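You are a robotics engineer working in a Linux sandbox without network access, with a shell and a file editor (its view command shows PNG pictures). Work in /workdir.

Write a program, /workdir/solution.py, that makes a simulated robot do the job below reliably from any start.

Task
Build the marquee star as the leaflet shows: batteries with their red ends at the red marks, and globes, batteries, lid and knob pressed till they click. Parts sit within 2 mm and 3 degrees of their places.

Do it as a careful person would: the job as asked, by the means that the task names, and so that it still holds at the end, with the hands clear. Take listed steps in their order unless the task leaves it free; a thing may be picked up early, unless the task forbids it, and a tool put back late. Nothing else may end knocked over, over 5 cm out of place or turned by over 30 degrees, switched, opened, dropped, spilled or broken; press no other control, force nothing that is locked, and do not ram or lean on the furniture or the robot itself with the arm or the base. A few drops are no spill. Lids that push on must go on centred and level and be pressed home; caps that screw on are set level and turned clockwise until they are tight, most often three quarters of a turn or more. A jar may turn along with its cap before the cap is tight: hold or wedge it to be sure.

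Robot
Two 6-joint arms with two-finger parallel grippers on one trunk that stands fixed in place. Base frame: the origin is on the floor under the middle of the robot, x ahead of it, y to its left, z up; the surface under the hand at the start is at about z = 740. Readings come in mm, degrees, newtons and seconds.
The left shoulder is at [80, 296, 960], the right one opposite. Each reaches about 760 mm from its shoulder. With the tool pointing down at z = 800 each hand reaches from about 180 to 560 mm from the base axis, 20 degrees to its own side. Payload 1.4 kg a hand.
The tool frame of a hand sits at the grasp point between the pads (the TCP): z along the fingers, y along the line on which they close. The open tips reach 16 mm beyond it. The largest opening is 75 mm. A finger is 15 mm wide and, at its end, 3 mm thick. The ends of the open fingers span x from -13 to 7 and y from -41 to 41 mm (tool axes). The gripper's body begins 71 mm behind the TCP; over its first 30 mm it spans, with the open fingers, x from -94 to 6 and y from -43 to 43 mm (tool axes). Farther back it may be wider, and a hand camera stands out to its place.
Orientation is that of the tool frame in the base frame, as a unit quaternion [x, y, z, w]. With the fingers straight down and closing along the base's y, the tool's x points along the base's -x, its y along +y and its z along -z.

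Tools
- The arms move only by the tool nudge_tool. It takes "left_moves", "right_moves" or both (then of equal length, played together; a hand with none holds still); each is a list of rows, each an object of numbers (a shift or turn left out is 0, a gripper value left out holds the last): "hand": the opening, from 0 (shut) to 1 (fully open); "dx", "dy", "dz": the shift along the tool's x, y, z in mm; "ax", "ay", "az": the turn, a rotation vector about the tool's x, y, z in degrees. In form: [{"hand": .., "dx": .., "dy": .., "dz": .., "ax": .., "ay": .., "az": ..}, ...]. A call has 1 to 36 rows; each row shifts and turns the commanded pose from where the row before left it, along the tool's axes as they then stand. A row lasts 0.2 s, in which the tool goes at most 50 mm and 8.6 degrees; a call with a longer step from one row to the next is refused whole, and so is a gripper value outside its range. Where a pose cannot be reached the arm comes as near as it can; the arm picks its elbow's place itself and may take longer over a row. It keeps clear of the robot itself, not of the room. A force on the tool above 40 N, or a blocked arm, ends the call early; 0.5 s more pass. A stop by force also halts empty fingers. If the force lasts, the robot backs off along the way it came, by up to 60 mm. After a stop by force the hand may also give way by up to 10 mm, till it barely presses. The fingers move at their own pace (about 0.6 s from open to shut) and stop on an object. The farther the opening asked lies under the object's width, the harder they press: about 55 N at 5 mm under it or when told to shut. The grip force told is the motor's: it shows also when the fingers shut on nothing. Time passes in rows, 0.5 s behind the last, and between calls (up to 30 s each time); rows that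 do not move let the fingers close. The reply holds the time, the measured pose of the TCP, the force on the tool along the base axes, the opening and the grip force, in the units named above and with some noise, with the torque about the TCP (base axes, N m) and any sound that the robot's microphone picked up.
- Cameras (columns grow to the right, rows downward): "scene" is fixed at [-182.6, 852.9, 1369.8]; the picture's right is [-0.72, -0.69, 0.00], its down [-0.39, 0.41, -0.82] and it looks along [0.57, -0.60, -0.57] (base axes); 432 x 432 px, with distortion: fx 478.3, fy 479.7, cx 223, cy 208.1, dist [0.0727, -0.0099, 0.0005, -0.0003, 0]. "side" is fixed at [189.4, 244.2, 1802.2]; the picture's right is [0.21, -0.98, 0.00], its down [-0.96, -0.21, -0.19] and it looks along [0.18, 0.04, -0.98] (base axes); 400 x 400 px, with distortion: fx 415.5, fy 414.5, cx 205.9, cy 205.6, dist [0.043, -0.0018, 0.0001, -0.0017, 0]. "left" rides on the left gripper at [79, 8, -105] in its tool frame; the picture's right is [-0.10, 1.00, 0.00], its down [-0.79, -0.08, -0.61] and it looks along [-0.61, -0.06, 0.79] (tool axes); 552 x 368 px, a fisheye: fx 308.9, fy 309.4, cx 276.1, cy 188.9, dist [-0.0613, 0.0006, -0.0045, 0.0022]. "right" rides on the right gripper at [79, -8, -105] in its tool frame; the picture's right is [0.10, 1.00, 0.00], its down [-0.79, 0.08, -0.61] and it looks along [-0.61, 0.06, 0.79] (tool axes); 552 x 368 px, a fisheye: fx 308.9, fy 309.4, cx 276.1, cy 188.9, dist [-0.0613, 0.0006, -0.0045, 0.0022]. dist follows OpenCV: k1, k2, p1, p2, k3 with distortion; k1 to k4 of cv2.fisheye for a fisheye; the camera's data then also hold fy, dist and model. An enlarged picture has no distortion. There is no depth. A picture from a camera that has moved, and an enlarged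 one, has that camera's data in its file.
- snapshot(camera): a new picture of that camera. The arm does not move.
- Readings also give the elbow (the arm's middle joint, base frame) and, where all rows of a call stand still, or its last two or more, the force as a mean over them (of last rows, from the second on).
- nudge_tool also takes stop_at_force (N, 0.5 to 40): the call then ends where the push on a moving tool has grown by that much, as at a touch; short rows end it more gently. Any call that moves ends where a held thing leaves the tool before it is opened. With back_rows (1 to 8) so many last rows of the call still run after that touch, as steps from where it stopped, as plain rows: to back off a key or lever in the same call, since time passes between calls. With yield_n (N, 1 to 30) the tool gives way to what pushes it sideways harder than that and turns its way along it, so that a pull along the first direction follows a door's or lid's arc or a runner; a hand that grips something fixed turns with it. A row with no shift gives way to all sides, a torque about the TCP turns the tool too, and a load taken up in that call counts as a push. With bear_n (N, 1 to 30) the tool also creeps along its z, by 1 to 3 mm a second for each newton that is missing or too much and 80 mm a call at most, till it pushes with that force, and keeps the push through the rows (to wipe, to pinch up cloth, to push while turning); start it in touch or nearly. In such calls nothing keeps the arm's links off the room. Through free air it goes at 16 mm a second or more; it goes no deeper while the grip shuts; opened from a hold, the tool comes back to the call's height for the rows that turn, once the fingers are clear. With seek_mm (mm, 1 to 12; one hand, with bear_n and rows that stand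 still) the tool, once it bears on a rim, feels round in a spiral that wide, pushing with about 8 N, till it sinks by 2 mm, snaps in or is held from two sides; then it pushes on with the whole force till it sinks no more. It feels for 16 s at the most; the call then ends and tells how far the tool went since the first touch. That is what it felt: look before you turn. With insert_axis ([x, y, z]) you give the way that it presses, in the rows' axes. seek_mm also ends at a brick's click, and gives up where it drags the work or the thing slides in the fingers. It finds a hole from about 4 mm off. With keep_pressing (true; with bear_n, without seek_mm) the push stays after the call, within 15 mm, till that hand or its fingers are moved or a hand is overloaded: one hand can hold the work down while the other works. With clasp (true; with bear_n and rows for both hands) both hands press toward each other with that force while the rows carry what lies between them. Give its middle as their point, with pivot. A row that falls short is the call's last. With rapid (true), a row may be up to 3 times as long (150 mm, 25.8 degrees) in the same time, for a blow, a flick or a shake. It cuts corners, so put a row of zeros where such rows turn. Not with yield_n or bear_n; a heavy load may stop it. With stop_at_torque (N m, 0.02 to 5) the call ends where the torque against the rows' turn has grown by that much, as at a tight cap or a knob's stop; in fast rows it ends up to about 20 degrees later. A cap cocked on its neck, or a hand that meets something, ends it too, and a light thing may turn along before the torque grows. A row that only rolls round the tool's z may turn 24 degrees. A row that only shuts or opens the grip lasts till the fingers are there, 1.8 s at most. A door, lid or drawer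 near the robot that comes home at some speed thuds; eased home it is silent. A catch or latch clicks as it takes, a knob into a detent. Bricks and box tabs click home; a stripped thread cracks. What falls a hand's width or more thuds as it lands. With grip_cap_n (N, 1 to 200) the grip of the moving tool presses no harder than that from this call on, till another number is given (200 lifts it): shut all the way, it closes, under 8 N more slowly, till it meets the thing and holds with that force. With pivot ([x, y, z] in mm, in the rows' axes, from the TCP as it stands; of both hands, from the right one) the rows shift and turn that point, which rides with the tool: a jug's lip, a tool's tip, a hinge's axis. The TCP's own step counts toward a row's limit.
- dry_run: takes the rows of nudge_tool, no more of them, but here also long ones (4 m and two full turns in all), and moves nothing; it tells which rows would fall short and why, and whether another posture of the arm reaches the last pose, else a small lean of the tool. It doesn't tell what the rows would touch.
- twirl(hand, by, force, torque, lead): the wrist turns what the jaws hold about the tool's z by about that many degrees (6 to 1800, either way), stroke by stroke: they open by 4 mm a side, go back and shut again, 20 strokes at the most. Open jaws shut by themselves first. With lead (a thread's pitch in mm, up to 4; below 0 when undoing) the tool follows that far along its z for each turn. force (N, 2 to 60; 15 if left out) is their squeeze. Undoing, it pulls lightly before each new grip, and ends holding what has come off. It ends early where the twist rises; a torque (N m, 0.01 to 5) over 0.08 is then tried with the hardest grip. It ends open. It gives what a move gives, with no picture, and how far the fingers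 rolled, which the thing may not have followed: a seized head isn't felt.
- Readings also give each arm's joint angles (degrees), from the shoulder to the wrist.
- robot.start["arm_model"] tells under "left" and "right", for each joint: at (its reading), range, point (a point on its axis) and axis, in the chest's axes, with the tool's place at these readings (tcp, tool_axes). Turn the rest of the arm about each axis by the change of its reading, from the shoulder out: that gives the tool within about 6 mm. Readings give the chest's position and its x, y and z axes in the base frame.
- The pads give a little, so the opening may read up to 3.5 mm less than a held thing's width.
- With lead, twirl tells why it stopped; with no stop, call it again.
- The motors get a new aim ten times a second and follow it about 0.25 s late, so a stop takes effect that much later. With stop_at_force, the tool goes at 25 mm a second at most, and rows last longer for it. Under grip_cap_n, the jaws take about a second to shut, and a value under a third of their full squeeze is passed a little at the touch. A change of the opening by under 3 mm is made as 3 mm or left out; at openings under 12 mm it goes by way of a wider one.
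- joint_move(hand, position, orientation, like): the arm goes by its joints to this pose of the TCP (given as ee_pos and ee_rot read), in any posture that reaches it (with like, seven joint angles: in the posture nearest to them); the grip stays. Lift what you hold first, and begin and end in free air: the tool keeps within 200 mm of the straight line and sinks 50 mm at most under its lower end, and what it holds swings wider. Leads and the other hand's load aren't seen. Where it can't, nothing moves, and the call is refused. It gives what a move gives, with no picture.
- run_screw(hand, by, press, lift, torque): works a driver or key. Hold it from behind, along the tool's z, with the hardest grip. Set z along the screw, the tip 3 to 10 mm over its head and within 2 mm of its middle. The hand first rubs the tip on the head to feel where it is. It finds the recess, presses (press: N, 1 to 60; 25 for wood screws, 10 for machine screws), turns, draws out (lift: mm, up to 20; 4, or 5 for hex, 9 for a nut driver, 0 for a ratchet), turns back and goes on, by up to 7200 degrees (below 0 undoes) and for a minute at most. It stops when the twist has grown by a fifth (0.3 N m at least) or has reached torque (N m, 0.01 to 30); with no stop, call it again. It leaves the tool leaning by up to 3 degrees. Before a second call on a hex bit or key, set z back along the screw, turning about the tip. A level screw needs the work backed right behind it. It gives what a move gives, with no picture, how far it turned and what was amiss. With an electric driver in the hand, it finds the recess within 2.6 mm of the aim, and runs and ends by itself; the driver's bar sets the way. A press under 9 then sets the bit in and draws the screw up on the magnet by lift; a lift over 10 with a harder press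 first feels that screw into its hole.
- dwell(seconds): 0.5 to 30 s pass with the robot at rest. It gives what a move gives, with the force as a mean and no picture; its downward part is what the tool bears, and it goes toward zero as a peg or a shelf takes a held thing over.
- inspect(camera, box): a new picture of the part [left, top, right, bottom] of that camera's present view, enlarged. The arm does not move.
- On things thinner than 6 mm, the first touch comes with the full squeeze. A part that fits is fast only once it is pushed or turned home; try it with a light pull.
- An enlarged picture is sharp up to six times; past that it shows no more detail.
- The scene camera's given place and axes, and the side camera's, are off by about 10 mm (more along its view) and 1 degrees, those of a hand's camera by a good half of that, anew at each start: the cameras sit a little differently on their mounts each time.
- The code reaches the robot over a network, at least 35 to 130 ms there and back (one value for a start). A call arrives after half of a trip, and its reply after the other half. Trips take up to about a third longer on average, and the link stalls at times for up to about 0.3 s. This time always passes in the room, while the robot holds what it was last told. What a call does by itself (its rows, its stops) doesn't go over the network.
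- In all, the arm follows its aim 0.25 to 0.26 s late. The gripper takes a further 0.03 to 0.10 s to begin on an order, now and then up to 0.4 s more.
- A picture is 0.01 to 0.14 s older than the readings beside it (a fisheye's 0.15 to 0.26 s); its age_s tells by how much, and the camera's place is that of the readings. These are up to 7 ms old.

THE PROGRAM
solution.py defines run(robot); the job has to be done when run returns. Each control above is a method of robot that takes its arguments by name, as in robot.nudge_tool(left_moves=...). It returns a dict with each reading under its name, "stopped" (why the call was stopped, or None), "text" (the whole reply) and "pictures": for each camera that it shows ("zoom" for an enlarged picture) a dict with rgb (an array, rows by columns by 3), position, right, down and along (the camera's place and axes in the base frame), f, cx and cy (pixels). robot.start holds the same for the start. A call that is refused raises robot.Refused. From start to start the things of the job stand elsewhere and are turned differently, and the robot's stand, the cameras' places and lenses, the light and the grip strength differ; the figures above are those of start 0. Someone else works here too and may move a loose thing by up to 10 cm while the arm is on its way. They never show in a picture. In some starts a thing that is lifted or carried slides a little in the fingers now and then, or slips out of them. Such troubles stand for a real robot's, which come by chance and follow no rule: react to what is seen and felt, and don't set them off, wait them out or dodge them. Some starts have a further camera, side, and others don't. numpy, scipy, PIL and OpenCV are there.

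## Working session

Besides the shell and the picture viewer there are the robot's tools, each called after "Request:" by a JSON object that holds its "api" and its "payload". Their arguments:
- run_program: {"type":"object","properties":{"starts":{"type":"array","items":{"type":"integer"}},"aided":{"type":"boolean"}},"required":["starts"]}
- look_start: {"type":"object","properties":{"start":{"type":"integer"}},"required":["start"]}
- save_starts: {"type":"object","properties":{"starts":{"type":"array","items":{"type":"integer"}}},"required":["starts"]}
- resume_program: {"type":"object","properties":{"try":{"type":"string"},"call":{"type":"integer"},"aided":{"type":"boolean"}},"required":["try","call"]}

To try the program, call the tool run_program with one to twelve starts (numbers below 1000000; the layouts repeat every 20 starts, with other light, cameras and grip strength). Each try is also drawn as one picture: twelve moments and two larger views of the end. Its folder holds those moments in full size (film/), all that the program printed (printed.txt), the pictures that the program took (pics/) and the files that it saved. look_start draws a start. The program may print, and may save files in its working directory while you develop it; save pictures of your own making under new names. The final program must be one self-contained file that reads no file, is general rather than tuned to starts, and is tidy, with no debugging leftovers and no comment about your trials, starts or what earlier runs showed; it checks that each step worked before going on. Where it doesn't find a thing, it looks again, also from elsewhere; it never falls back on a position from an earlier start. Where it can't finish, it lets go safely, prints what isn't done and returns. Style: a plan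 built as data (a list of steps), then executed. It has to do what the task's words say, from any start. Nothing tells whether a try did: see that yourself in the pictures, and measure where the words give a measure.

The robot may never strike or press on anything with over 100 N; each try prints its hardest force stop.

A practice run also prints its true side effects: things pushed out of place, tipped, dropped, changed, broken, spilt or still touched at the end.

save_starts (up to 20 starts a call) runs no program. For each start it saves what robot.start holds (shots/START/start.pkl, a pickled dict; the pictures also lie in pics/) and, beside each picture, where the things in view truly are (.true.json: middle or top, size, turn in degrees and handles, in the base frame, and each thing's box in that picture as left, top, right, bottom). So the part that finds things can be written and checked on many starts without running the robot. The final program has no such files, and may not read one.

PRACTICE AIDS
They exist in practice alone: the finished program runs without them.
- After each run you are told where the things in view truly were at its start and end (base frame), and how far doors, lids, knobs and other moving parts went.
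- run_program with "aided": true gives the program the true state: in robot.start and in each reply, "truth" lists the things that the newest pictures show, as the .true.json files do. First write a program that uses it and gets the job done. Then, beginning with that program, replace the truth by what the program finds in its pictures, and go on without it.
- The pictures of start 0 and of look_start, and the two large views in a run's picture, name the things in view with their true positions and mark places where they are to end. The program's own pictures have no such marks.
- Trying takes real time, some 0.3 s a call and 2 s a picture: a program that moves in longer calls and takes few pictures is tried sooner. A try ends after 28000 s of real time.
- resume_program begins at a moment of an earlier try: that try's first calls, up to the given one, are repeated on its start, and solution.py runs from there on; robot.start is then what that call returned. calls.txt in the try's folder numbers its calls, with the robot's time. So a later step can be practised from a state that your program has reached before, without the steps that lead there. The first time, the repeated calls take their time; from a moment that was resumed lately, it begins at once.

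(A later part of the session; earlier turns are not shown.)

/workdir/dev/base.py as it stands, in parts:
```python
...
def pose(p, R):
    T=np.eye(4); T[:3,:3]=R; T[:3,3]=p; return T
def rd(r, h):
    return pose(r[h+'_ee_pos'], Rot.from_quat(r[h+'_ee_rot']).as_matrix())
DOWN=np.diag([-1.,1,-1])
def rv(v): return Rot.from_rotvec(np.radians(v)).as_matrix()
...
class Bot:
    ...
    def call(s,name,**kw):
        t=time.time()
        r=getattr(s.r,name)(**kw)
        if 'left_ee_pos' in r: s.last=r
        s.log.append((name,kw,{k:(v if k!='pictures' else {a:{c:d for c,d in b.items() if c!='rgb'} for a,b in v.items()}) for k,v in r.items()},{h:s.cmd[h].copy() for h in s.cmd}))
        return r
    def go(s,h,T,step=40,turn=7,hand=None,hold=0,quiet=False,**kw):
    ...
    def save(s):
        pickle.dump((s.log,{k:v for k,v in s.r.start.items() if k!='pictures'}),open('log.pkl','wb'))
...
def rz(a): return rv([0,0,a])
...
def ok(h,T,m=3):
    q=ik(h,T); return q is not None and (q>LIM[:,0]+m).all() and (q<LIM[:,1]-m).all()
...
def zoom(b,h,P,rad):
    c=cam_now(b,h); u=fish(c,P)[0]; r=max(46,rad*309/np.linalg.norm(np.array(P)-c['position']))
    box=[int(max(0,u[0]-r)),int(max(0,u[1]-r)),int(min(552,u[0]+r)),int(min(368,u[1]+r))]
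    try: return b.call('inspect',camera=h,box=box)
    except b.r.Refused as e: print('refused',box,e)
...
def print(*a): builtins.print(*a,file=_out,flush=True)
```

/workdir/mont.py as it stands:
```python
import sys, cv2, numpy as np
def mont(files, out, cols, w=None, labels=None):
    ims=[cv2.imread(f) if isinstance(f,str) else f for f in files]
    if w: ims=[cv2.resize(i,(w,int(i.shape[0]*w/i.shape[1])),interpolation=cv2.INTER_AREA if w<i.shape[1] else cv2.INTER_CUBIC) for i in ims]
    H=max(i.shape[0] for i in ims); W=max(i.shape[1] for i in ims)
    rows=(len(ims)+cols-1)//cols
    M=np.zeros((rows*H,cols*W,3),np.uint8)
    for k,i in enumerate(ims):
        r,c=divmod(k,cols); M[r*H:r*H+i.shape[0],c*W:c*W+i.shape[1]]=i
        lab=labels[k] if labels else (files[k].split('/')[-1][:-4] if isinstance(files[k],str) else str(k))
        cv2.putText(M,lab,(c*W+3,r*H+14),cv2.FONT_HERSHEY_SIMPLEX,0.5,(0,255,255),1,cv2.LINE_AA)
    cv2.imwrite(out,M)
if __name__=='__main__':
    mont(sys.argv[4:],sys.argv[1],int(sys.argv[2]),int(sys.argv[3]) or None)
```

View /workdir/v/a.png

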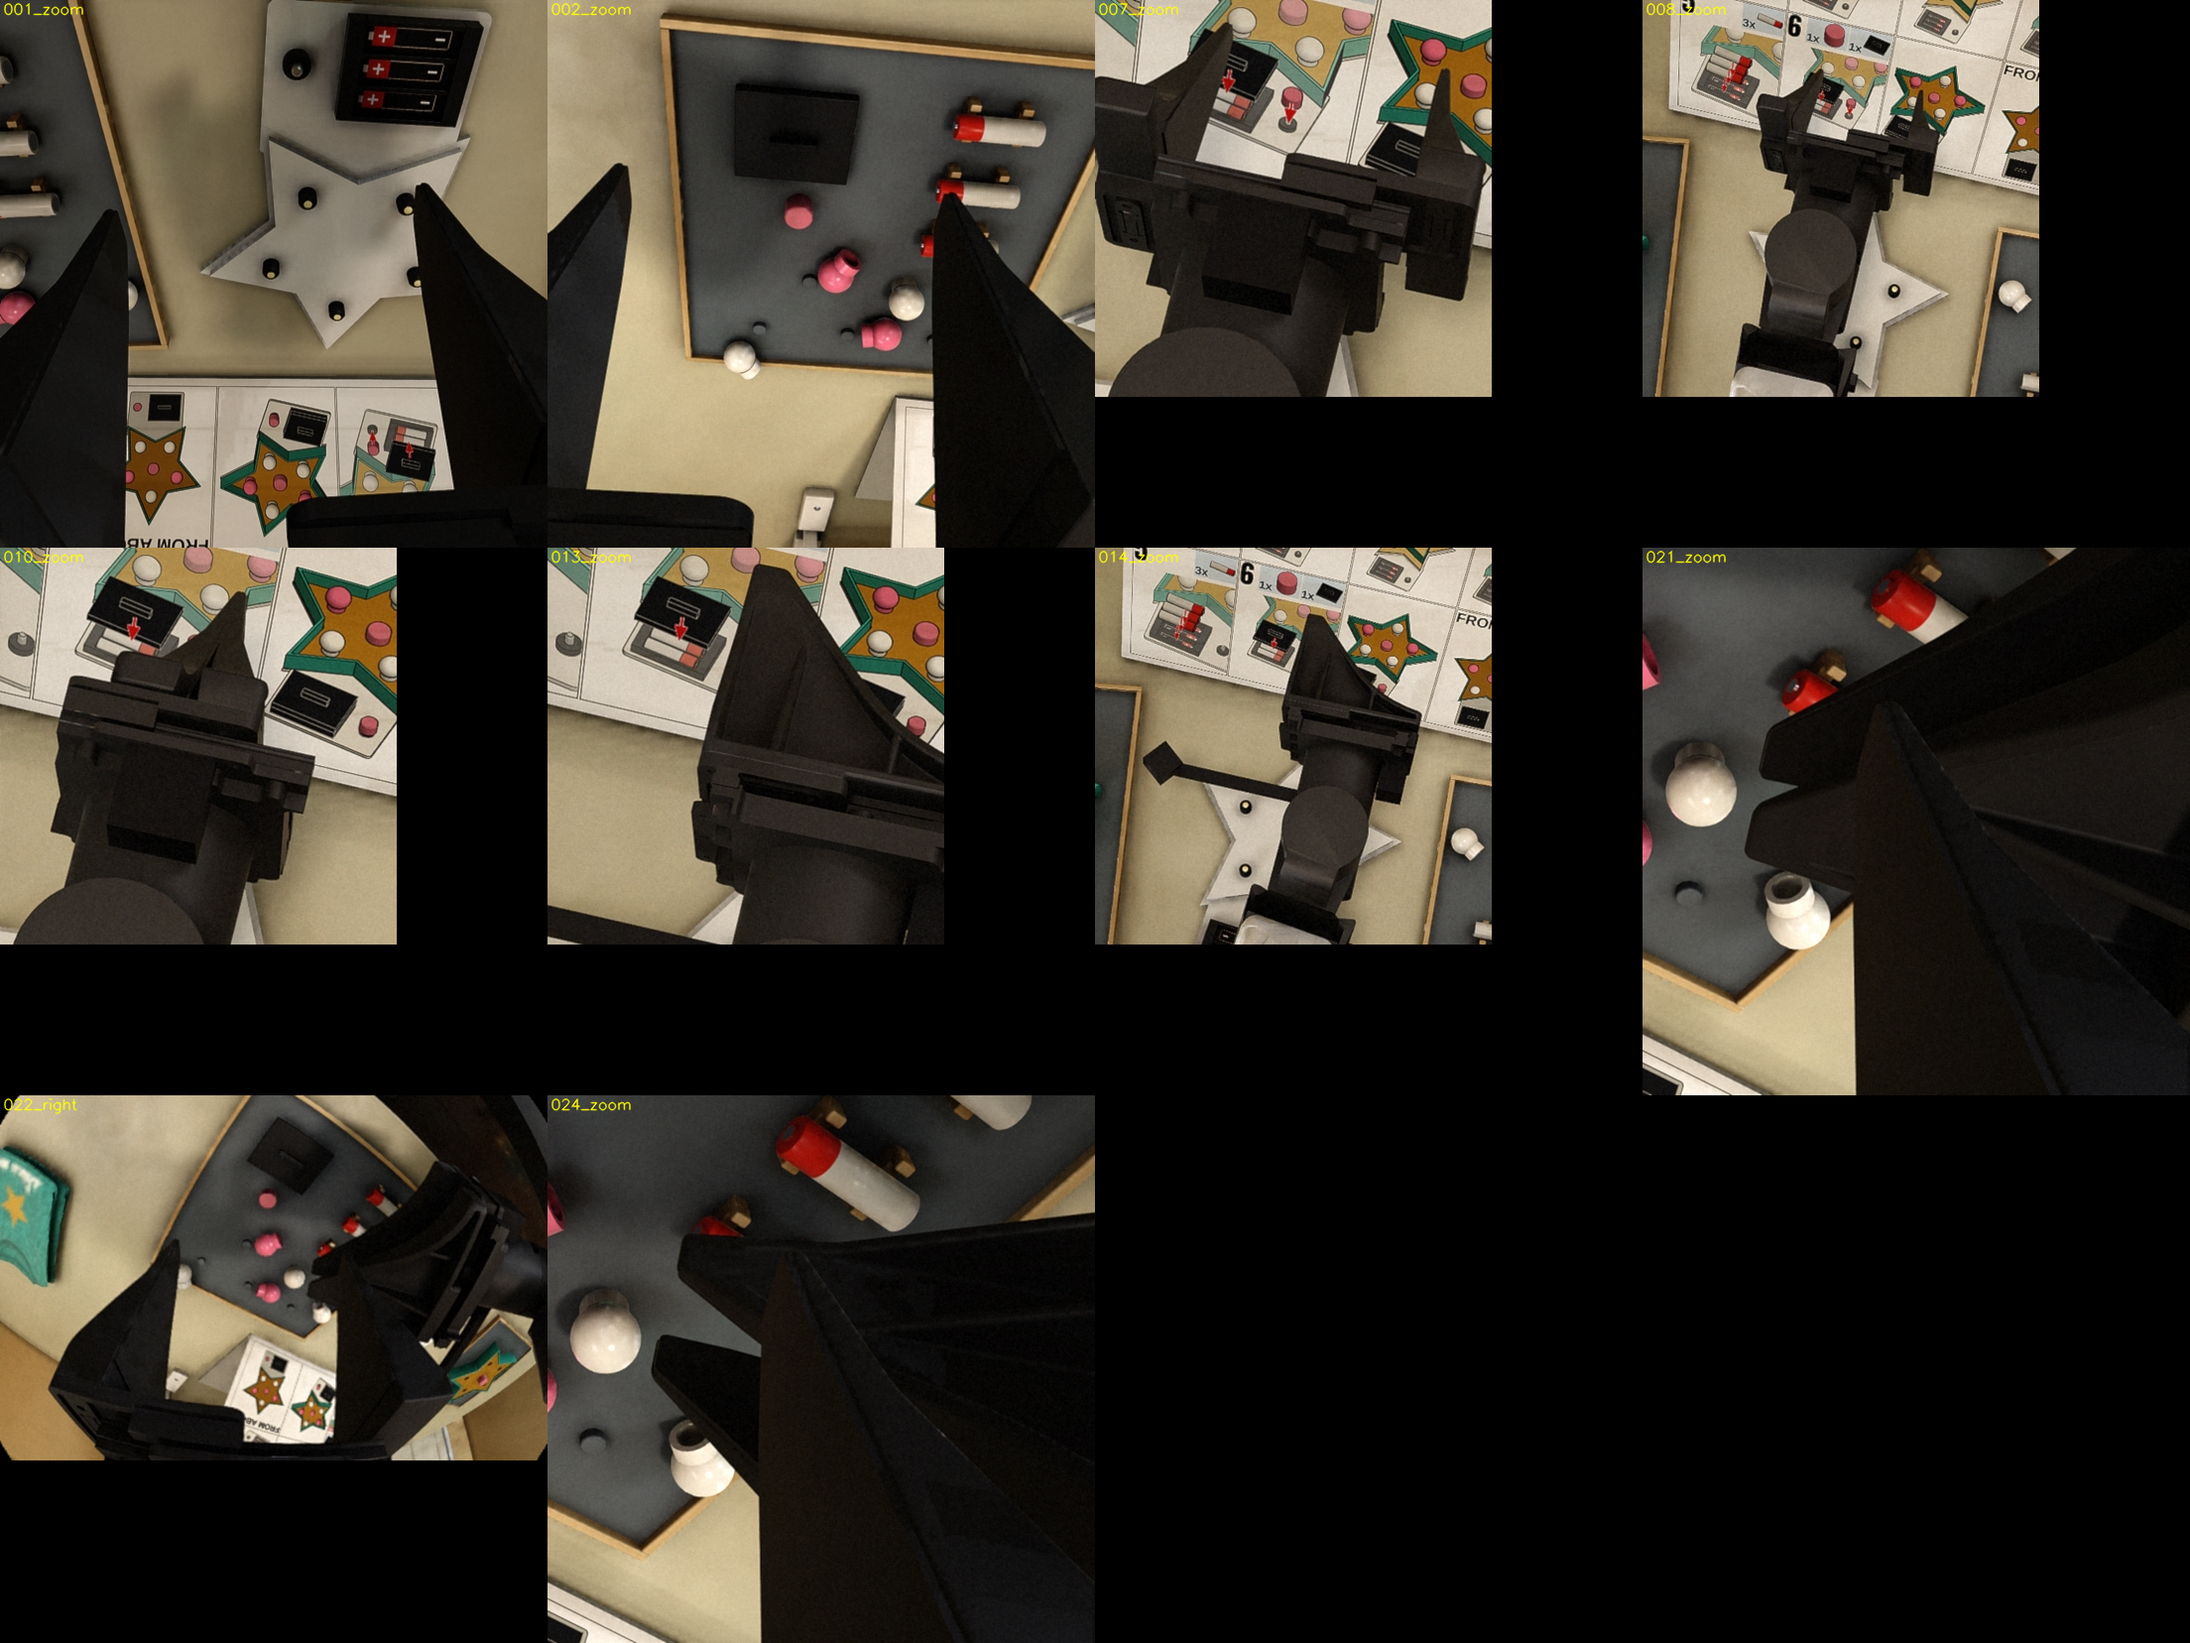

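```bash
cd /workdir; cat > off.py <<'EOF'
import json,glob,pickle,os
exec(open('dev/base.py').read().split('import builtins')[0])
from mont import mont
def loadpic(f):
    d=json.load(open(f[:-4]+'.json')); d={k:(np.array(v) if isinstance(v,list) else v) for k,v in d.items()}
    d['rgb']=cv2.imread(f)[:,:,::-1].copy(); return d
def pin(p,P):
    X=(np.atleast_2d(P)-p['position'])@np.array([p['right'],p['down'],p['along']]).T
    return p['f']*X[:,:2]/X[:,2:]+[p['cx'],p['cy']]
def gam(im,g=0.5): return (255*(im/255.)**g).astype(np.uint8)
def lastrun(): return sorted(glob.glob('runs/*'))[-1]
EOF
cat > t.py <<'EOF'
from off import *
d='runs/005_start0'; log,st=pickle.load(open(d+'/log.pkl','rb'))
def rect(f,T,ax,r0,r1,off,s=5):
    p=loadpic(f'{d}/pics/{f}_zoom.png')
    a=np.arange(r0[0],r0[1],1/s); b=np.arange(r1[0],r1[1],1/s); A,B=np.meshgrid(a,b)
    P=np.zeros(A.shape+(3,))+off; P[...,ax[0]]=A; P[...,ax[1]]=B
    u=pin(p,P.reshape(-1,3)@T[:3,:3].T+T[:3,3]).reshape(A.shape+(2,)).astype(np.float32)
    im=gam(cv2.remap(p['rgb'],u[...,0],u[...,1],cv2.INTER_CUBIC))[:,:,::-1].copy()
    st=10 if s>3 else 20
    for v in range(int(r0[0]),int(r0[1]),st): cv2.line(im,(int((v-r0[0])*s),0),(int((v-r0[0])*s),im.shape[0]),(0,255,0) if v==0 else (200,120,0),1); cv2.putText(im,str(v),(int((v-r0[0])*s),30),0,0.35,(0,0,255))
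    for v in range(int(r1[0]),int(r1[1]),st): cv2.line(im,(0,int((v-r1[0])*s)),(im.shape[1],int((v-r1[0])*s)),(0,255,0) if v==0 else (200,120,0),1); cv2.putText(im,str(v),(0,int((v-r1[0])*s)),0,0.35,(0,0,255))
    return im
T1=rd(log[9][2],'left'); T0=rd(log[4][2],'left')
ims=[rect('013',T1,(0,2),(-100,30),(-100,40),[0,11,0]),rect('014',T1,(0,2),(-140,120),(-240,40),[0,0,0],2.5),rect('007',T0,(1,2),(-70,70),(-100,40),[0,0,0])]
mont(ims,'v/a.png',3)
EOF
python3 t.py
```

```text
(no output)
```

View /workdir/v/a.png

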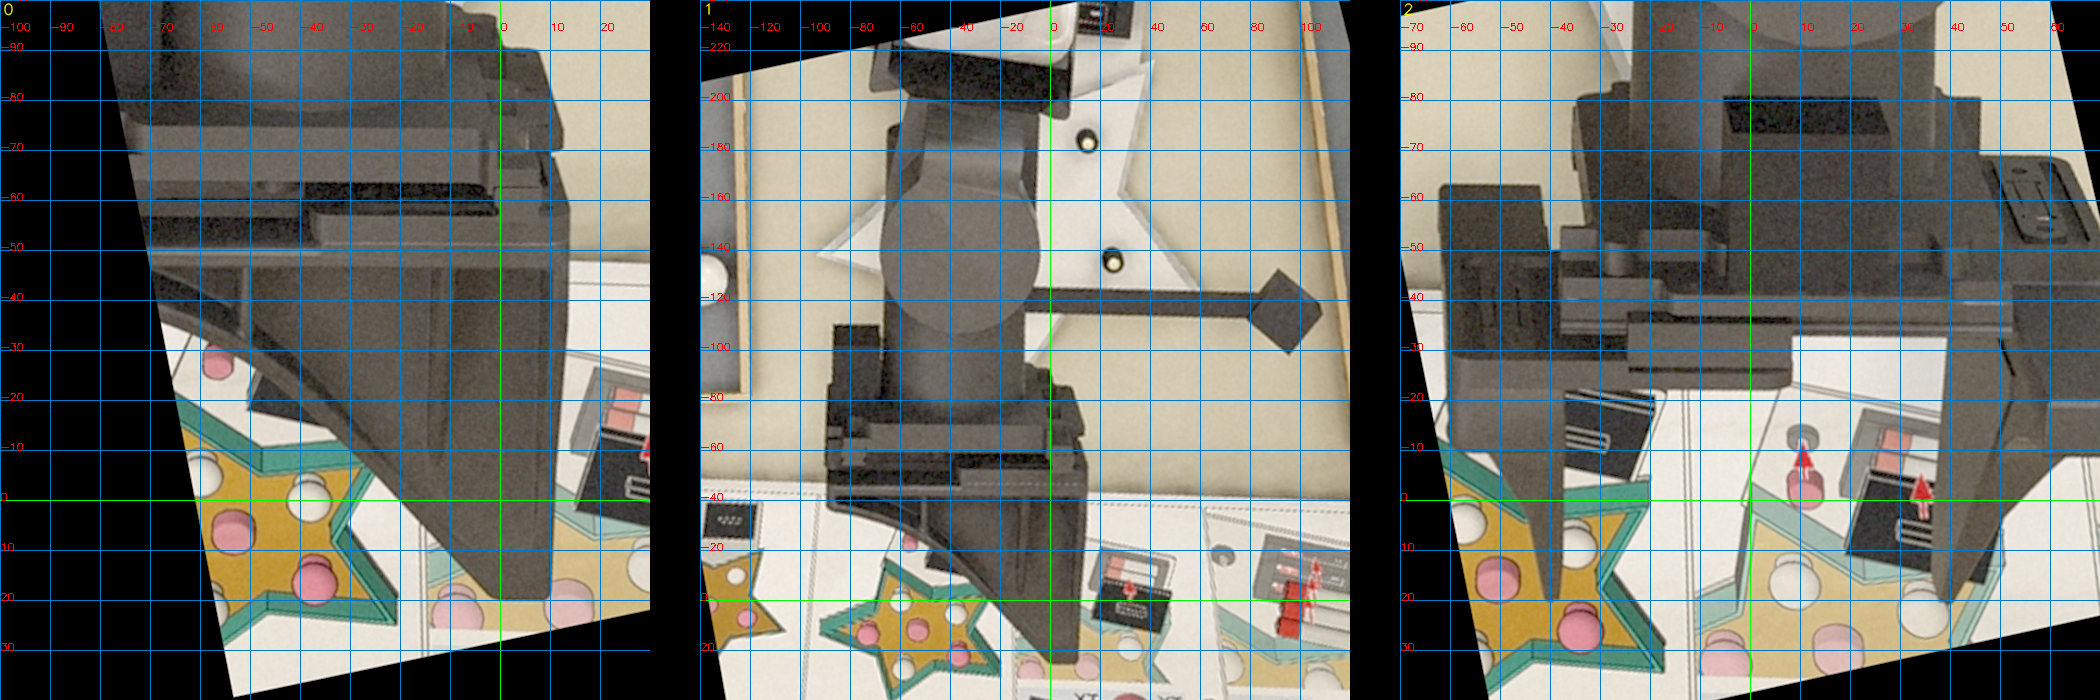

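```bash
cd /workdir; cat > t.py <<'EOF'
from off import *
p=loadpic('runs/002_start0/pics/006_zoom.png')
im=cv2.resize(gam(p['rgb'],0.6)[:,:,::-1],None,fx=2.5,fy=2.5,interpolation=cv2.INTER_CUBIC)
for v in range(0,552,40):
    cv2.putText(im,str(v),(int(v*2.5),12),0,0.4,(0,0,255)); cv2.putText(im,str(v),(0,int(v*2.5)),0,0.4,(0,0,255))
    for w in range(0,552,40): cv2.circle(im,(int(v*2.5),int(w*2.5)),1,(0,0,255),-1)
cv2.imwrite('v/a.png',im)
mont([gam(cv2.imread(f'runs/004_start0/pics/{k}_zoom.png'),0.4) for k in ('005','011','014','028')],'v/b.png',2,800)
EOF
python3 t.py
```

```text
(no output)
```

View /workdir/v/a.png

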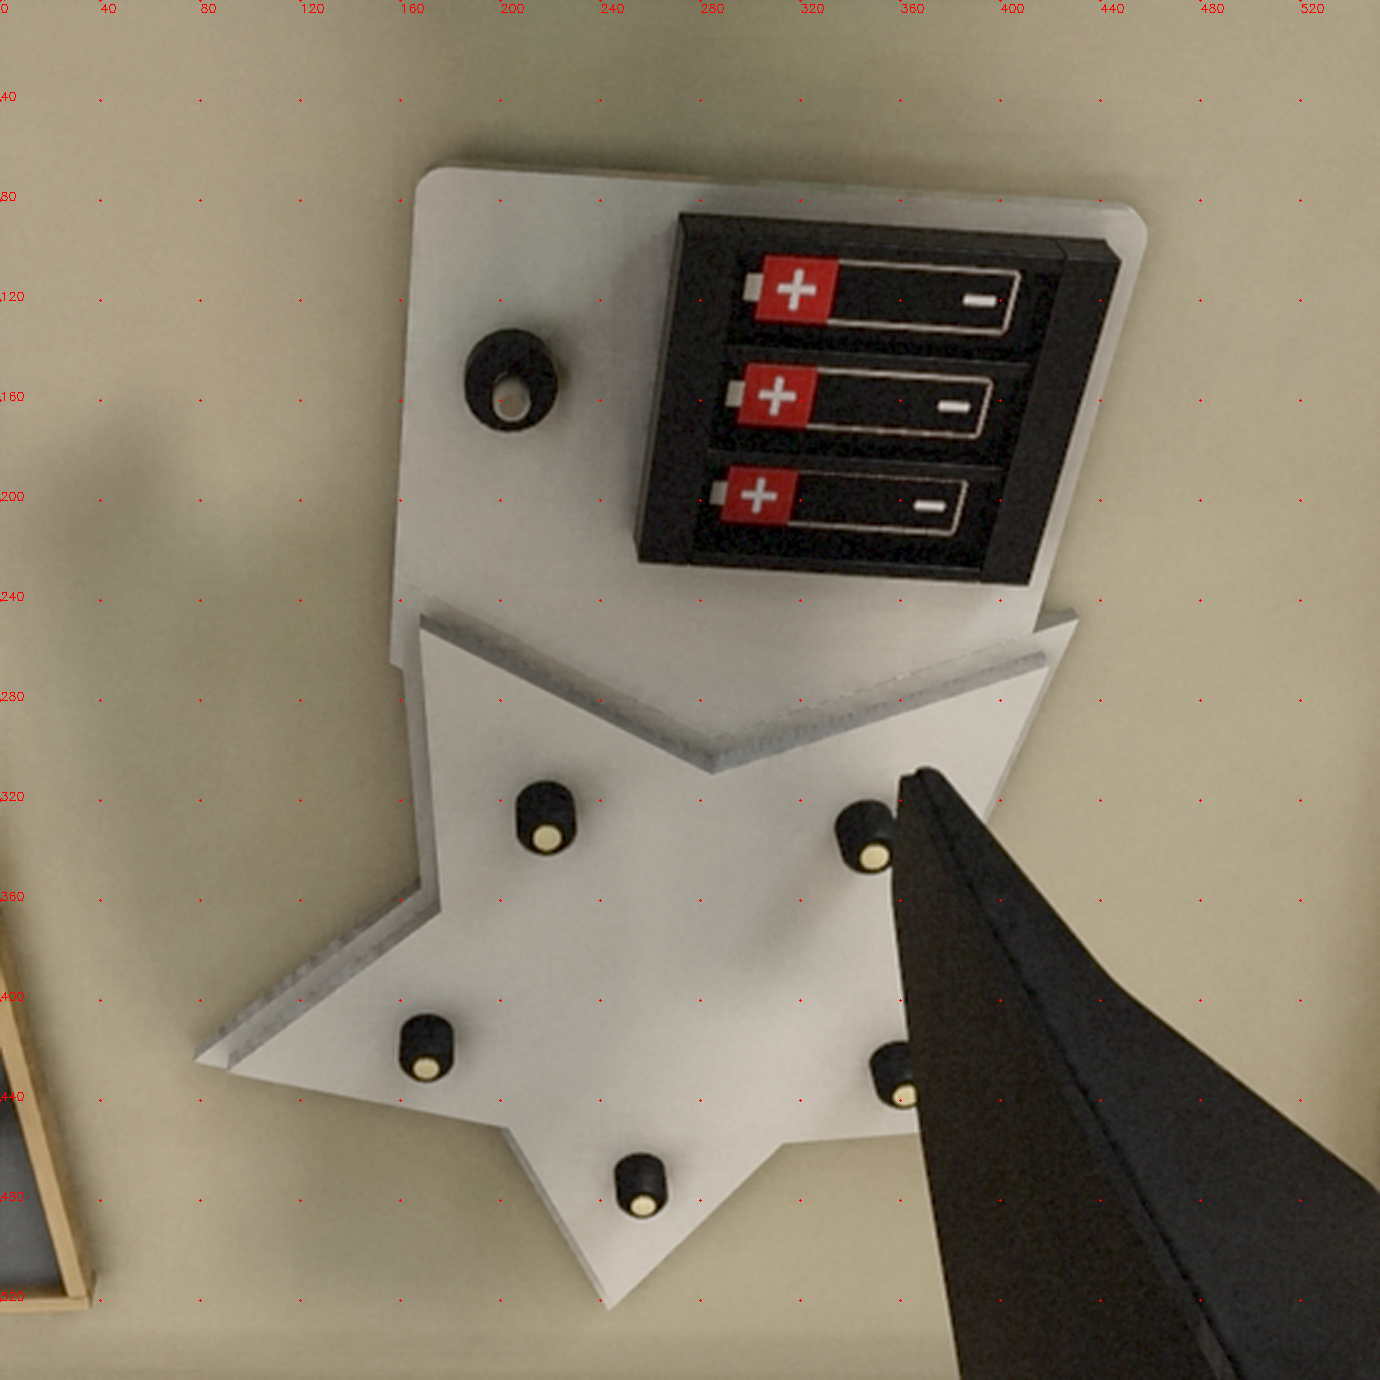

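View /workdir/v/b.png

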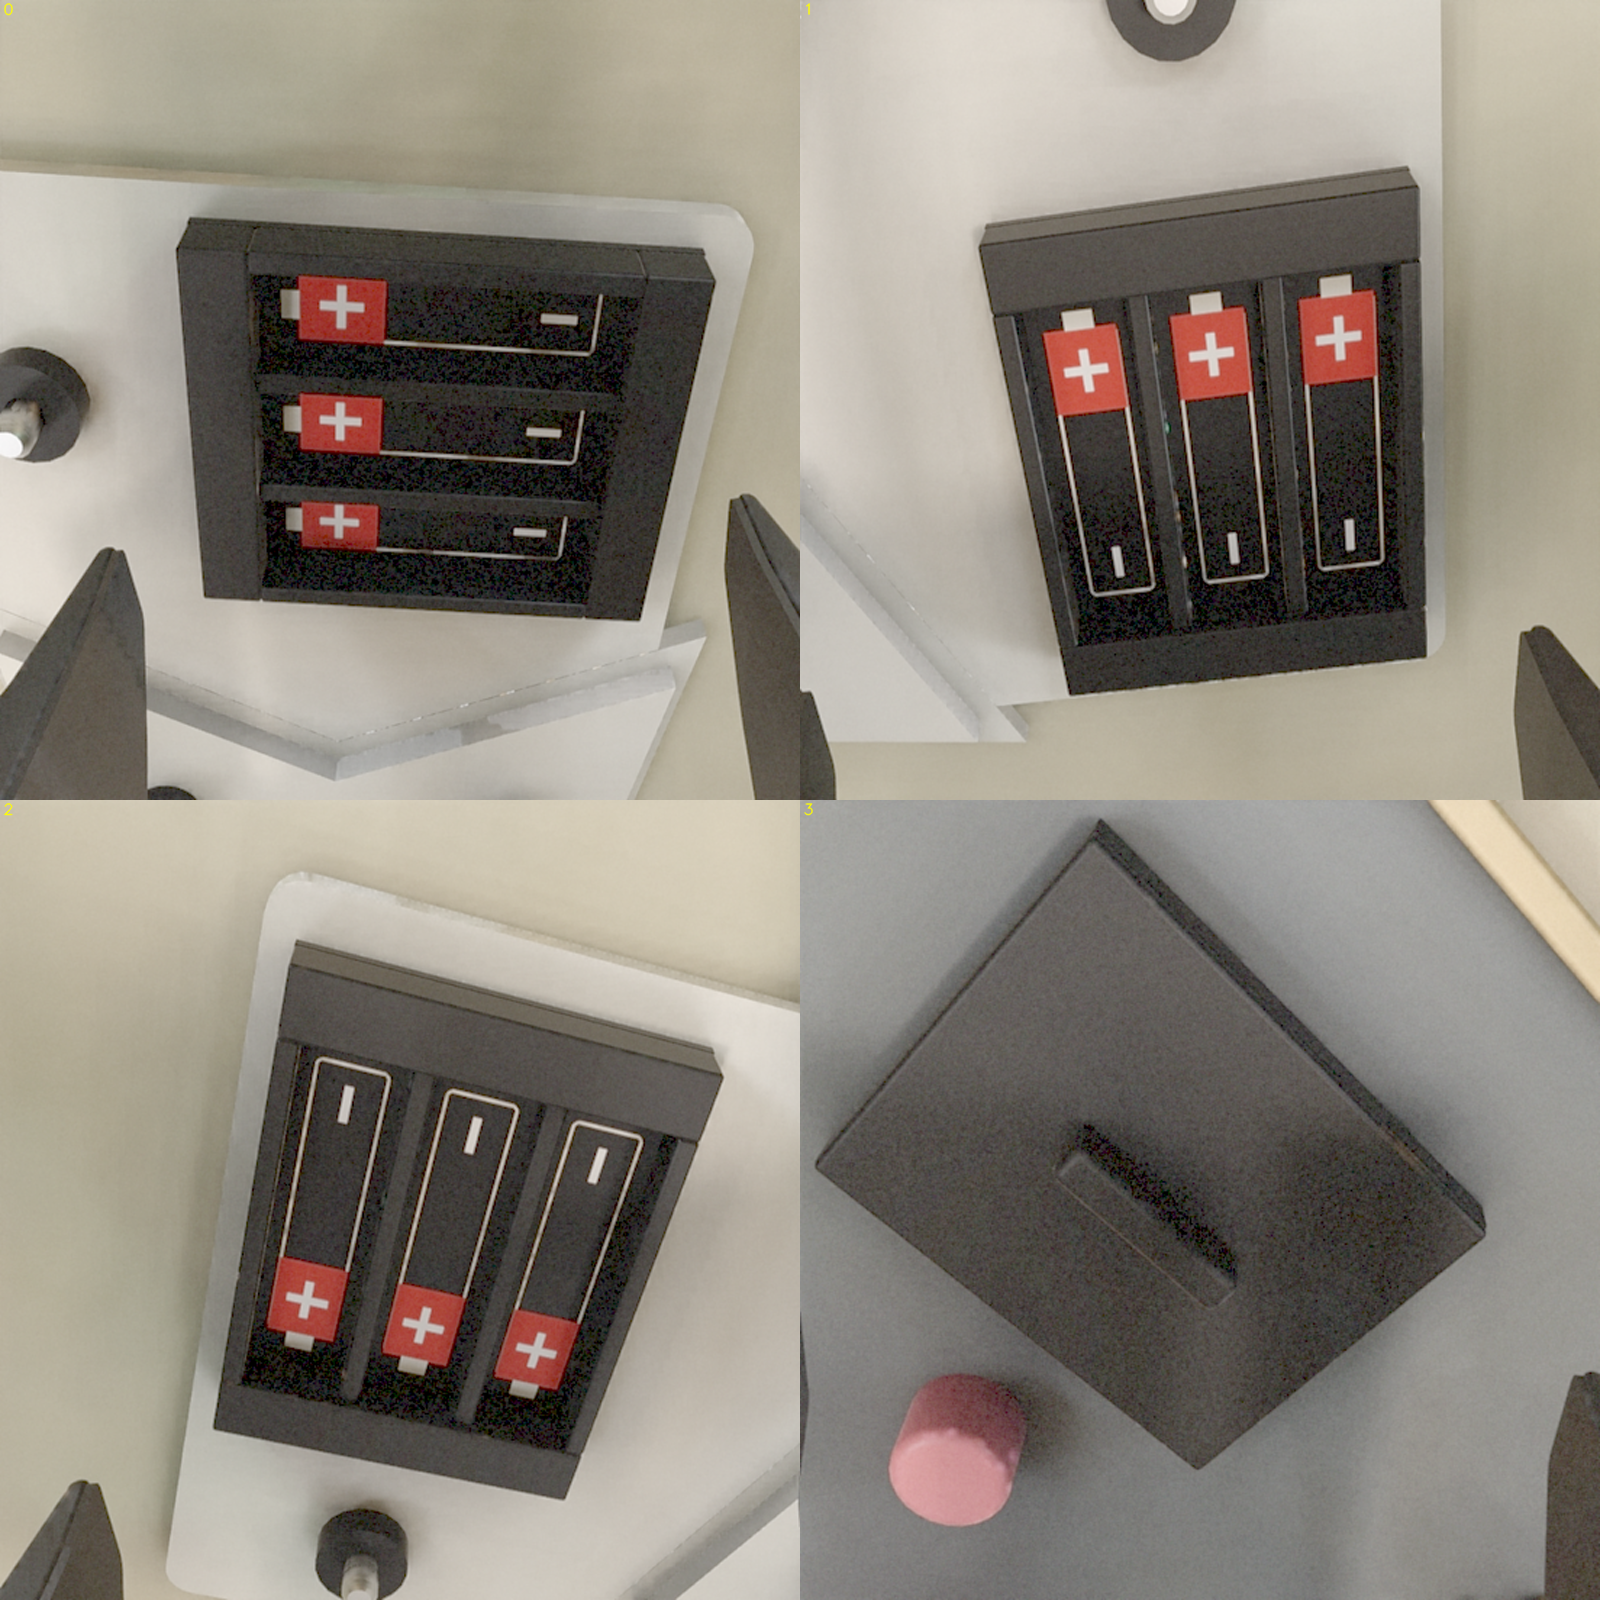

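```bash
cd /workdir; cat > t.py <<'EOF'
from off import *
from scipy.optimize import least_squares
p=loadpic('runs/002_start0/pics/006_zoom.png')
B=pose([470.7,288.3,740],rz(-96))
def pol(r,a,z): return [r*np.cos(np.radians(a)),r*np.sin(np.radians(a)),z]
obs=np.array([(421,628),(229,1068),(1046,665),(712,773),(440,911),(504,1128),(783,1144),(194,1060),(1078,620),(609,1309),(547,838),(426,1069),(643,1206),(875,856)])/2.5
def pts(x):
    Rp,rp,zp,zo,rs,zs=x[6:]
    return np.array([pol(Rp,-54,zp),pol(Rp,18,zp),pol(Rp,-126,zp),pol(rp,-90,zp),pol(rp,-18,zp),pol(rp,54,zp),pol(rp,126,zp),pol(108.3,18,zo),pol(108.3,-126,zo),pol(108.3,90,zo),pol(rs,-54,zs),pol(rs,18,zs),pol(rs,90,zs),pol(rs,-126,zs)])
def TT(x): return B@pose(x[:3],rv(x[3:6]))
def res(x):
    T=TT(x); return np.r_[(pin(p,pts(x)@T[:3,:3].T+T[:3,3])-obs).ravel(),(x[9]-4)*10]
s=least_squares(res,[0,0,0,0,0,0,99,48,9,4,52,20]); print(s.x,s.fun)
T=TT(s.x); Ti=np.linalg.inv(T)
def bp(u,z):
    u=np.array(u)/2.5; d=Ti[:3,:3]@(p['right']*(u[0]-p['cx'])/p['f']+p['down']*(u[1]-p['cy'])/p['f']+p['along']); o=Ti[:3,:3]@p['position']+Ti[:3,3]
    return o+d*(z-o[2])/d[2]
for n,u,z in [('plate',(416,190),4),('plate',(391,662),4),('plate',(1147,235),4),('plate',(700,180),4),('boxfoot',(680,213),4),('boxfoot',(1106,240),4),('boxtop',(1120,263),16),('boxtop',(1028,586),16),('boxtop',(640,560),16),('boxtop',(1120,263),18),('boxtop',(1028,586),18),('boxtop',(640,560),18),('+',(797,289),6),('+',(777,396),6),('+',(759,495),6),('-',(980,300),6),('red',(765,255),6),('red',(832,326),6),('shaft',(511,404),22),('pot',(511,329),4),('potl',(464,382),8),('potr',(558,382),8),('sock',(516,822),14),('sock',(577,822),14),('sockfoot',(546,781),9),('outer',(421,886),0)]: print(n,bp(u,z))
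EOF
python3 t.py
```

```text
[ 2.27  5.46 -1.19 -0.44  0.95 -2.9  99.51 53.51  9.68  4.   54.09 21.61] [ 0.06  0.2  -0.17  0.73  0.47  0.64  0.04 -0.59 -0.36 -0.62  1.21 -0.23 -0.08 -0.35  0.02  0.1  -0.26 -0.15 -0.26  0.17 -0.14 -0.19 -0.16 -0.25 -0.11  0.17 -0.25  0.37 -0.  ]
plate [  64.03 -156.29    4.  ]
plate [ 63.74 -70.06   4.  ]
plate [ -55.73 -156.61    4.  ]
plate [  18.3  -160.64    4.  ]
boxfoot [  20.77 -155.36    4.  ]
boxfoot [ -49.32 -155.42    4.  ]
boxtop [ -48.28 -155.35   16.  ]
boxtop [-48.37 -99.33  16.  ]
boxtop [ 20.79 -99.74  16.  ]
boxtop [ -47.55 -155.92   18.  ]
boxtop [ -47.64 -100.26   18.  ]
boxtop [  21.07 -100.67   18.  ]
+ [  -0.07 -145.06    6.  ]
+ [  -0.  -126.9    6. ]
+ [  -0.02 -108.89    6.  ]
- [ -30.64 -145.17    6.  ]
red [   6.16 -150.18    6.  ]
red [  -7.05 -139.37    6.  ]
shaft [  46.41 -128.64   22.  ]
pot [  46.58 -134.8     4.  ]
potl [  53.99 -126.65    8.  ]
potr [  37.98 -127.67    8.  ]
sock [ 37.39 -41.92  14.  ]
sock [ 25.44 -42.76  14.  ]
sockfoot [ 31.98 -48.64   9.  ]
outer [ 54.74 -15.32   0.  ]
```

```bash
cd /workdir; cat > dev/e4.py <<'EOF'
def run(robot):
    b=Bot(robot); t0=time.time(); print('T0',t0)
    tr={t['name']:t for t in robot.start['truth']}
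    C=np.array(tr['star backboard']['centre'])
    rng=np.random.default_rng(int(C[0]))
    b.go('right',pose([260,-380,960],DOWN))
    for h in ('left','right'):
        if h=='right': b.go('left',pose([260,400,960],DOWN))
        n=0; cands=[]
        while len(cands)<18:
            yaw=(-20 if h=='left' else 35)+rng.uniform(-80,80)
            R=rz(yaw)@rv([rng.uniform(-25,25),rng.uniform(-35,20),0])@DOWN
            p=C+[rng.uniform(-190,60),rng.uniform(-130,130),rng.uniform(75,170)]
            T=pose(p,R)
            if not ok(h,T,5): continue
            cam=p+R@[79,0,-105]; al=R@[-0.61,0,0.79]; d=C-cam
            if d@al/np.linalg.norm(d)<0.93: continue
            if (p+R@[-94,0,-44])[0]>C[0]+130 or min((p+R@np.array(v))[2] for v in([-94,0,-44],[100,0,-100]))<810: continue
            cands.append(T)
        while cands:
            k=int(np.argmin([np.linalg.norm(Rot.from_matrix(T[:3,:3].T@b.cmd[h][:3,:3]).as_rotvec())+np.linalg.norm(T[:3,3]-b.cmd[h][:3,3])/300 for T in cands]))
            T=cands.pop(k)
            b.go(h,T,hold=1,step=45,turn=8.4)
            zoom(b,h,C,150)
            if len(cands) in (3,9): zoom(b,h,C,150); b.call('snapshot',camera=h)
    print('end',time.time()-t0)
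    b.save()
EOF
cat dev/base.py dev/e4.py > solution.py
```

```text
(no output)
```

Request:
{"api": "run_program", "payload": {"starts": [3,19,11], "aided": true}}

```text
start 3: the program ran to its end; ended at 62 s after 82 calls; force stops 0; side effects: none; picture: runs/006_start3/film.png
truly, at the start (base frame, mm): star backboard middle [468.0, 95.0, 751.0], turned -90.0 degrees; glitter liner middle [477.0, 374.0, 781.0], turned -77.0 degrees; star rim middle [489.0, 380.0, 759.0], turned -124.0 degrees; white globe middle [608.0, -108.0, 758.0], turned 151.0 degrees; pink globe middle [589.0, -163.0, 758.0], turned 88.0 degrees; white globe middle [565.0, -358.0, 753.0], turned -13.0 degrees; white globe middle [553.0, -105.0, 758.0], turned 138.0 degrees; pink globe middle [528.0, -205.0, 758.0], turned -132.0 degrees; battery middle [396.0, -135.0, 760.0], turned -90.0 degrees; battery middle [440.0, -135.0, 760.0], turned -90.0 degrees; battery middle [484.0, -135.0, 760.0], turned -90.0 degrees; battery lid middle [404.0, -233.0, 755.0], turned 14.0 degrees; dimmer knob middle [472.0, -222.0, 754.0], turned 98.0 degrees; globe tray middle [495.0, -195.0, 749.0], turned -90.0 degrees; star tray middle [474.0, 374.0, 753.0], turned -82.0 degrees; marquee leaflet middle [757.0, 88.0, 873.0], turned -89.0 degrees
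truly, at the end (base frame, mm): star backboard middle [468.0, 95.0, 751.0], turned -90.0 degrees; glitter liner middle [477.0, 374.0, 781.0], turned -77.0 degrees; star rim middle [489.0, 380.0, 759.0], turned -124.0 degrees; white globe middle [608.0, -108.0, 758.0], turned 151.0 degrees; pink globe middle [589.0, -163.0, 758.0], turned 88.0 degrees; white globe middle [565.0, -358.0, 753.0], turned -13.0 degrees; white globe middle [553.0, -105.0, 758.0], turned 138.0 degrees; pink globe middle [528.0, -205.0, 758.0], turned -132.0 degrees; battery middle [396.0, -135.0, 760.0], turned -90.0 degrees; battery middle [440.0, -135.0, 760.0], turned -90.0 degrees; battery middle [484.0, -135.0, 760.0], turned -90.0 degrees; battery lid middle [404.0, -233.0, 755.0], turned 14.0 degrees; dimmer knob middle [472.0, -222.0, 754.0], turned 98.0 degrees; globe tray middle [495.0, -195.0, 749.0], turned -90.0 degrees; marquee leaflet middle [757.0, 88.0, 873.0], turned -89.0 degrees; star tray middle [474.0, 374.0, 753.0], turned -82.0 degrees

start 19: the program ran to its end; ended at 66 s after 82 calls; force stops 0; side effects: none; picture: runs/006_start19/film.png
truly, at the start (base frame, mm): star backboard middle [441.0, 69.0, 751.0], turned -86.0 degrees; glitter liner middle [441.0, 350.0, 775.0], turned -88.0 degrees; star rim middle [441.0, 350.0, 759.0], turned -88.0 degrees; white globe middle [537.0, -103.0, 758.0], turned 89.0 degrees; pink globe middle [528.0, -199.0, 761.0], turned -84.0 degrees; white globe middle [523.0, -250.0, 758.0], turned 46.0 degrees; white globe middle [454.0, -133.0, 758.0], turned -107.0 degrees; pink globe middle [429.0, -231.0, 758.0], turned 7.0 degrees; battery middle [329.0, -160.0, 760.0], turned -84.0 degrees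; battery middle [372.0, -155.0, 760.0], turned -84.0 degrees; battery middle [416.0, -150.0, 760.0], turned -84.0 degrees; battery lid middle [335.0, -246.0, 755.0], turned 92.0 degrees; dimmer knob middle [403.0, -302.0, 754.0], turned 26.0 degrees; globe tray middle [433.0, -209.0, 749.0], turned -84.0 degrees; star tray middle [436.0, 349.0, 753.0], turned -88.0 degrees
truly, at the end (base frame, mm): star backboard middle [441.0, 69.0, 751.0], turned -86.0 degrees; glitter liner middle [441.0, 350.0, 775.0], turned -88.0 degrees; star rim middle [441.0, 350.0, 759.0], turned -88.0 degrees; white globe middle [537.0, -103.0, 758.0], turned 89.0 degrees; pink globe middle [528.0, -199.0, 761.0], turned -84.0 degrees; white globe middle [523.0, -250.0, 758.0], turned 46.0 degrees; white globe middle [454.0, -133.0, 758.0], turned -107.0 degrees; pink globe middle [429.0, -231.0, 758.0], turned 7.0 degrees; battery middle [329.0, -160.0, 760.0], turned -84.0 degrees; battery middle [372.0, -155.0, 760.0], turned -84.0 degrees; battery middle [416.0, -150.0, 760.0], turned -84.0 degrees; battery lid middle [335.0, -246.0, 755.0], turned 92.0 degrees; dimmer knob middle [403.0, -302.0, 754.0], turned 26.0 degrees; globe tray middle [433.0, -209.0, 749.0], turned -84.0 degrees; star tray middle [436.0, 349.0, 753.0], turned -88.0 degrees; marquee leaflet middle [722.0, 68.0, 873.0], turned -87.0 degrees

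start 11: the program ran to its end; ended at 65 s after 82 calls; force stops 0; side effects: none; picture: runs/006_start11/film.png
truly, at the start (base frame, mm): star backboard middle [420.0, 49.0, 751.0], turned -98.0 degrees; glitter liner middle [439.0, 369.0, 781.0], turned -103.0 degrees; star rim middle [410.0, 365.0, 759.0], turned 80.0 degrees; white globe middle [542.0, -136.0, 758.0], turned -139.0 degrees; pink globe middle [530.0, -226.0, 761.0], turned -90.0 degrees; white globe middle [595.0, -309.0, 752.0], turned -30.0 degrees; white globe middle [481.0, -160.0, 758.0], turned 139.0 degrees; pink globe middle [494.0, -286.0, 758.0], turned -133.0 degrees; battery middle [336.0, -165.0, 760.0], turned -90.0 degrees; battery middle [380.0, -165.0, 760.0], turned -90.0 degrees; battery middle [424.0, -165.0, 760.0], turned -90.0 degrees; battery lid middle [359.0, -294.0, 755.0], turned -102.0 degrees; dimmer knob middle [432.0, -322.0, 754.0], turned -109.0 degrees; globe tray middle [435.0, -225.0, 749.0], turned -90.0 degrees; star tray middle [435.0, 372.0, 753.0], turned -103.0 degrees
truly, at the end (base frame, mm): star backboard middle [420.0, 49.0, 751.0], turned -98.0 degrees; glitter liner middle [439.0, 369.0, 781.0], turned -103.0 degrees; star rim middle [410.0, 365.0, 759.0], turned 80.0 degrees; white globe middle [542.0, -136.0, 758.0], turned -139.0 degrees; pink globe middle [530.0, -226.0, 761.0], turned -90.0 degrees; white globe middle [595.0, -309.0, 752.0], turned -30.0 degrees; white globe middle [481.0, -160.0, 758.0], turned 139.0 degrees; pink globe middle [494.0, -286.0, 758.0], turned -133.0 degrees; battery middle [336.0, -165.0, 760.0], turned -90.0 degrees; battery middle [380.0, -165.0, 760.0], turned -90.0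 degrees; battery middle [424.0, -165.0, 760.0], turned -90.0 degrees; battery lid middle [359.0, -294.0, 755.0], turned -102.0 degrees; dimmer knob middle [432.0, -322.0, 754.0], turned -109.0 degrees; star tray middle [435.0, 372.0, 753.0], turned -103.0 degrees; globe tray middle [435.0, -225.0, 749.0], turned -90.0 degrees
```

```bash
cd /workdir; for d in $(ls -d runs/* | tail -3); do echo $d; grep -E '^T0|^end|refused' $d/out.txt; done
```

```text
runs/006_start11
T0 1798132887.6605139
end 142.0037784576416
runs/006_start19
T0 1798132886.7660587
end 139.82839679718018
runs/006_start3
T0 1798132886.7633734
end 133.92821526527405
```

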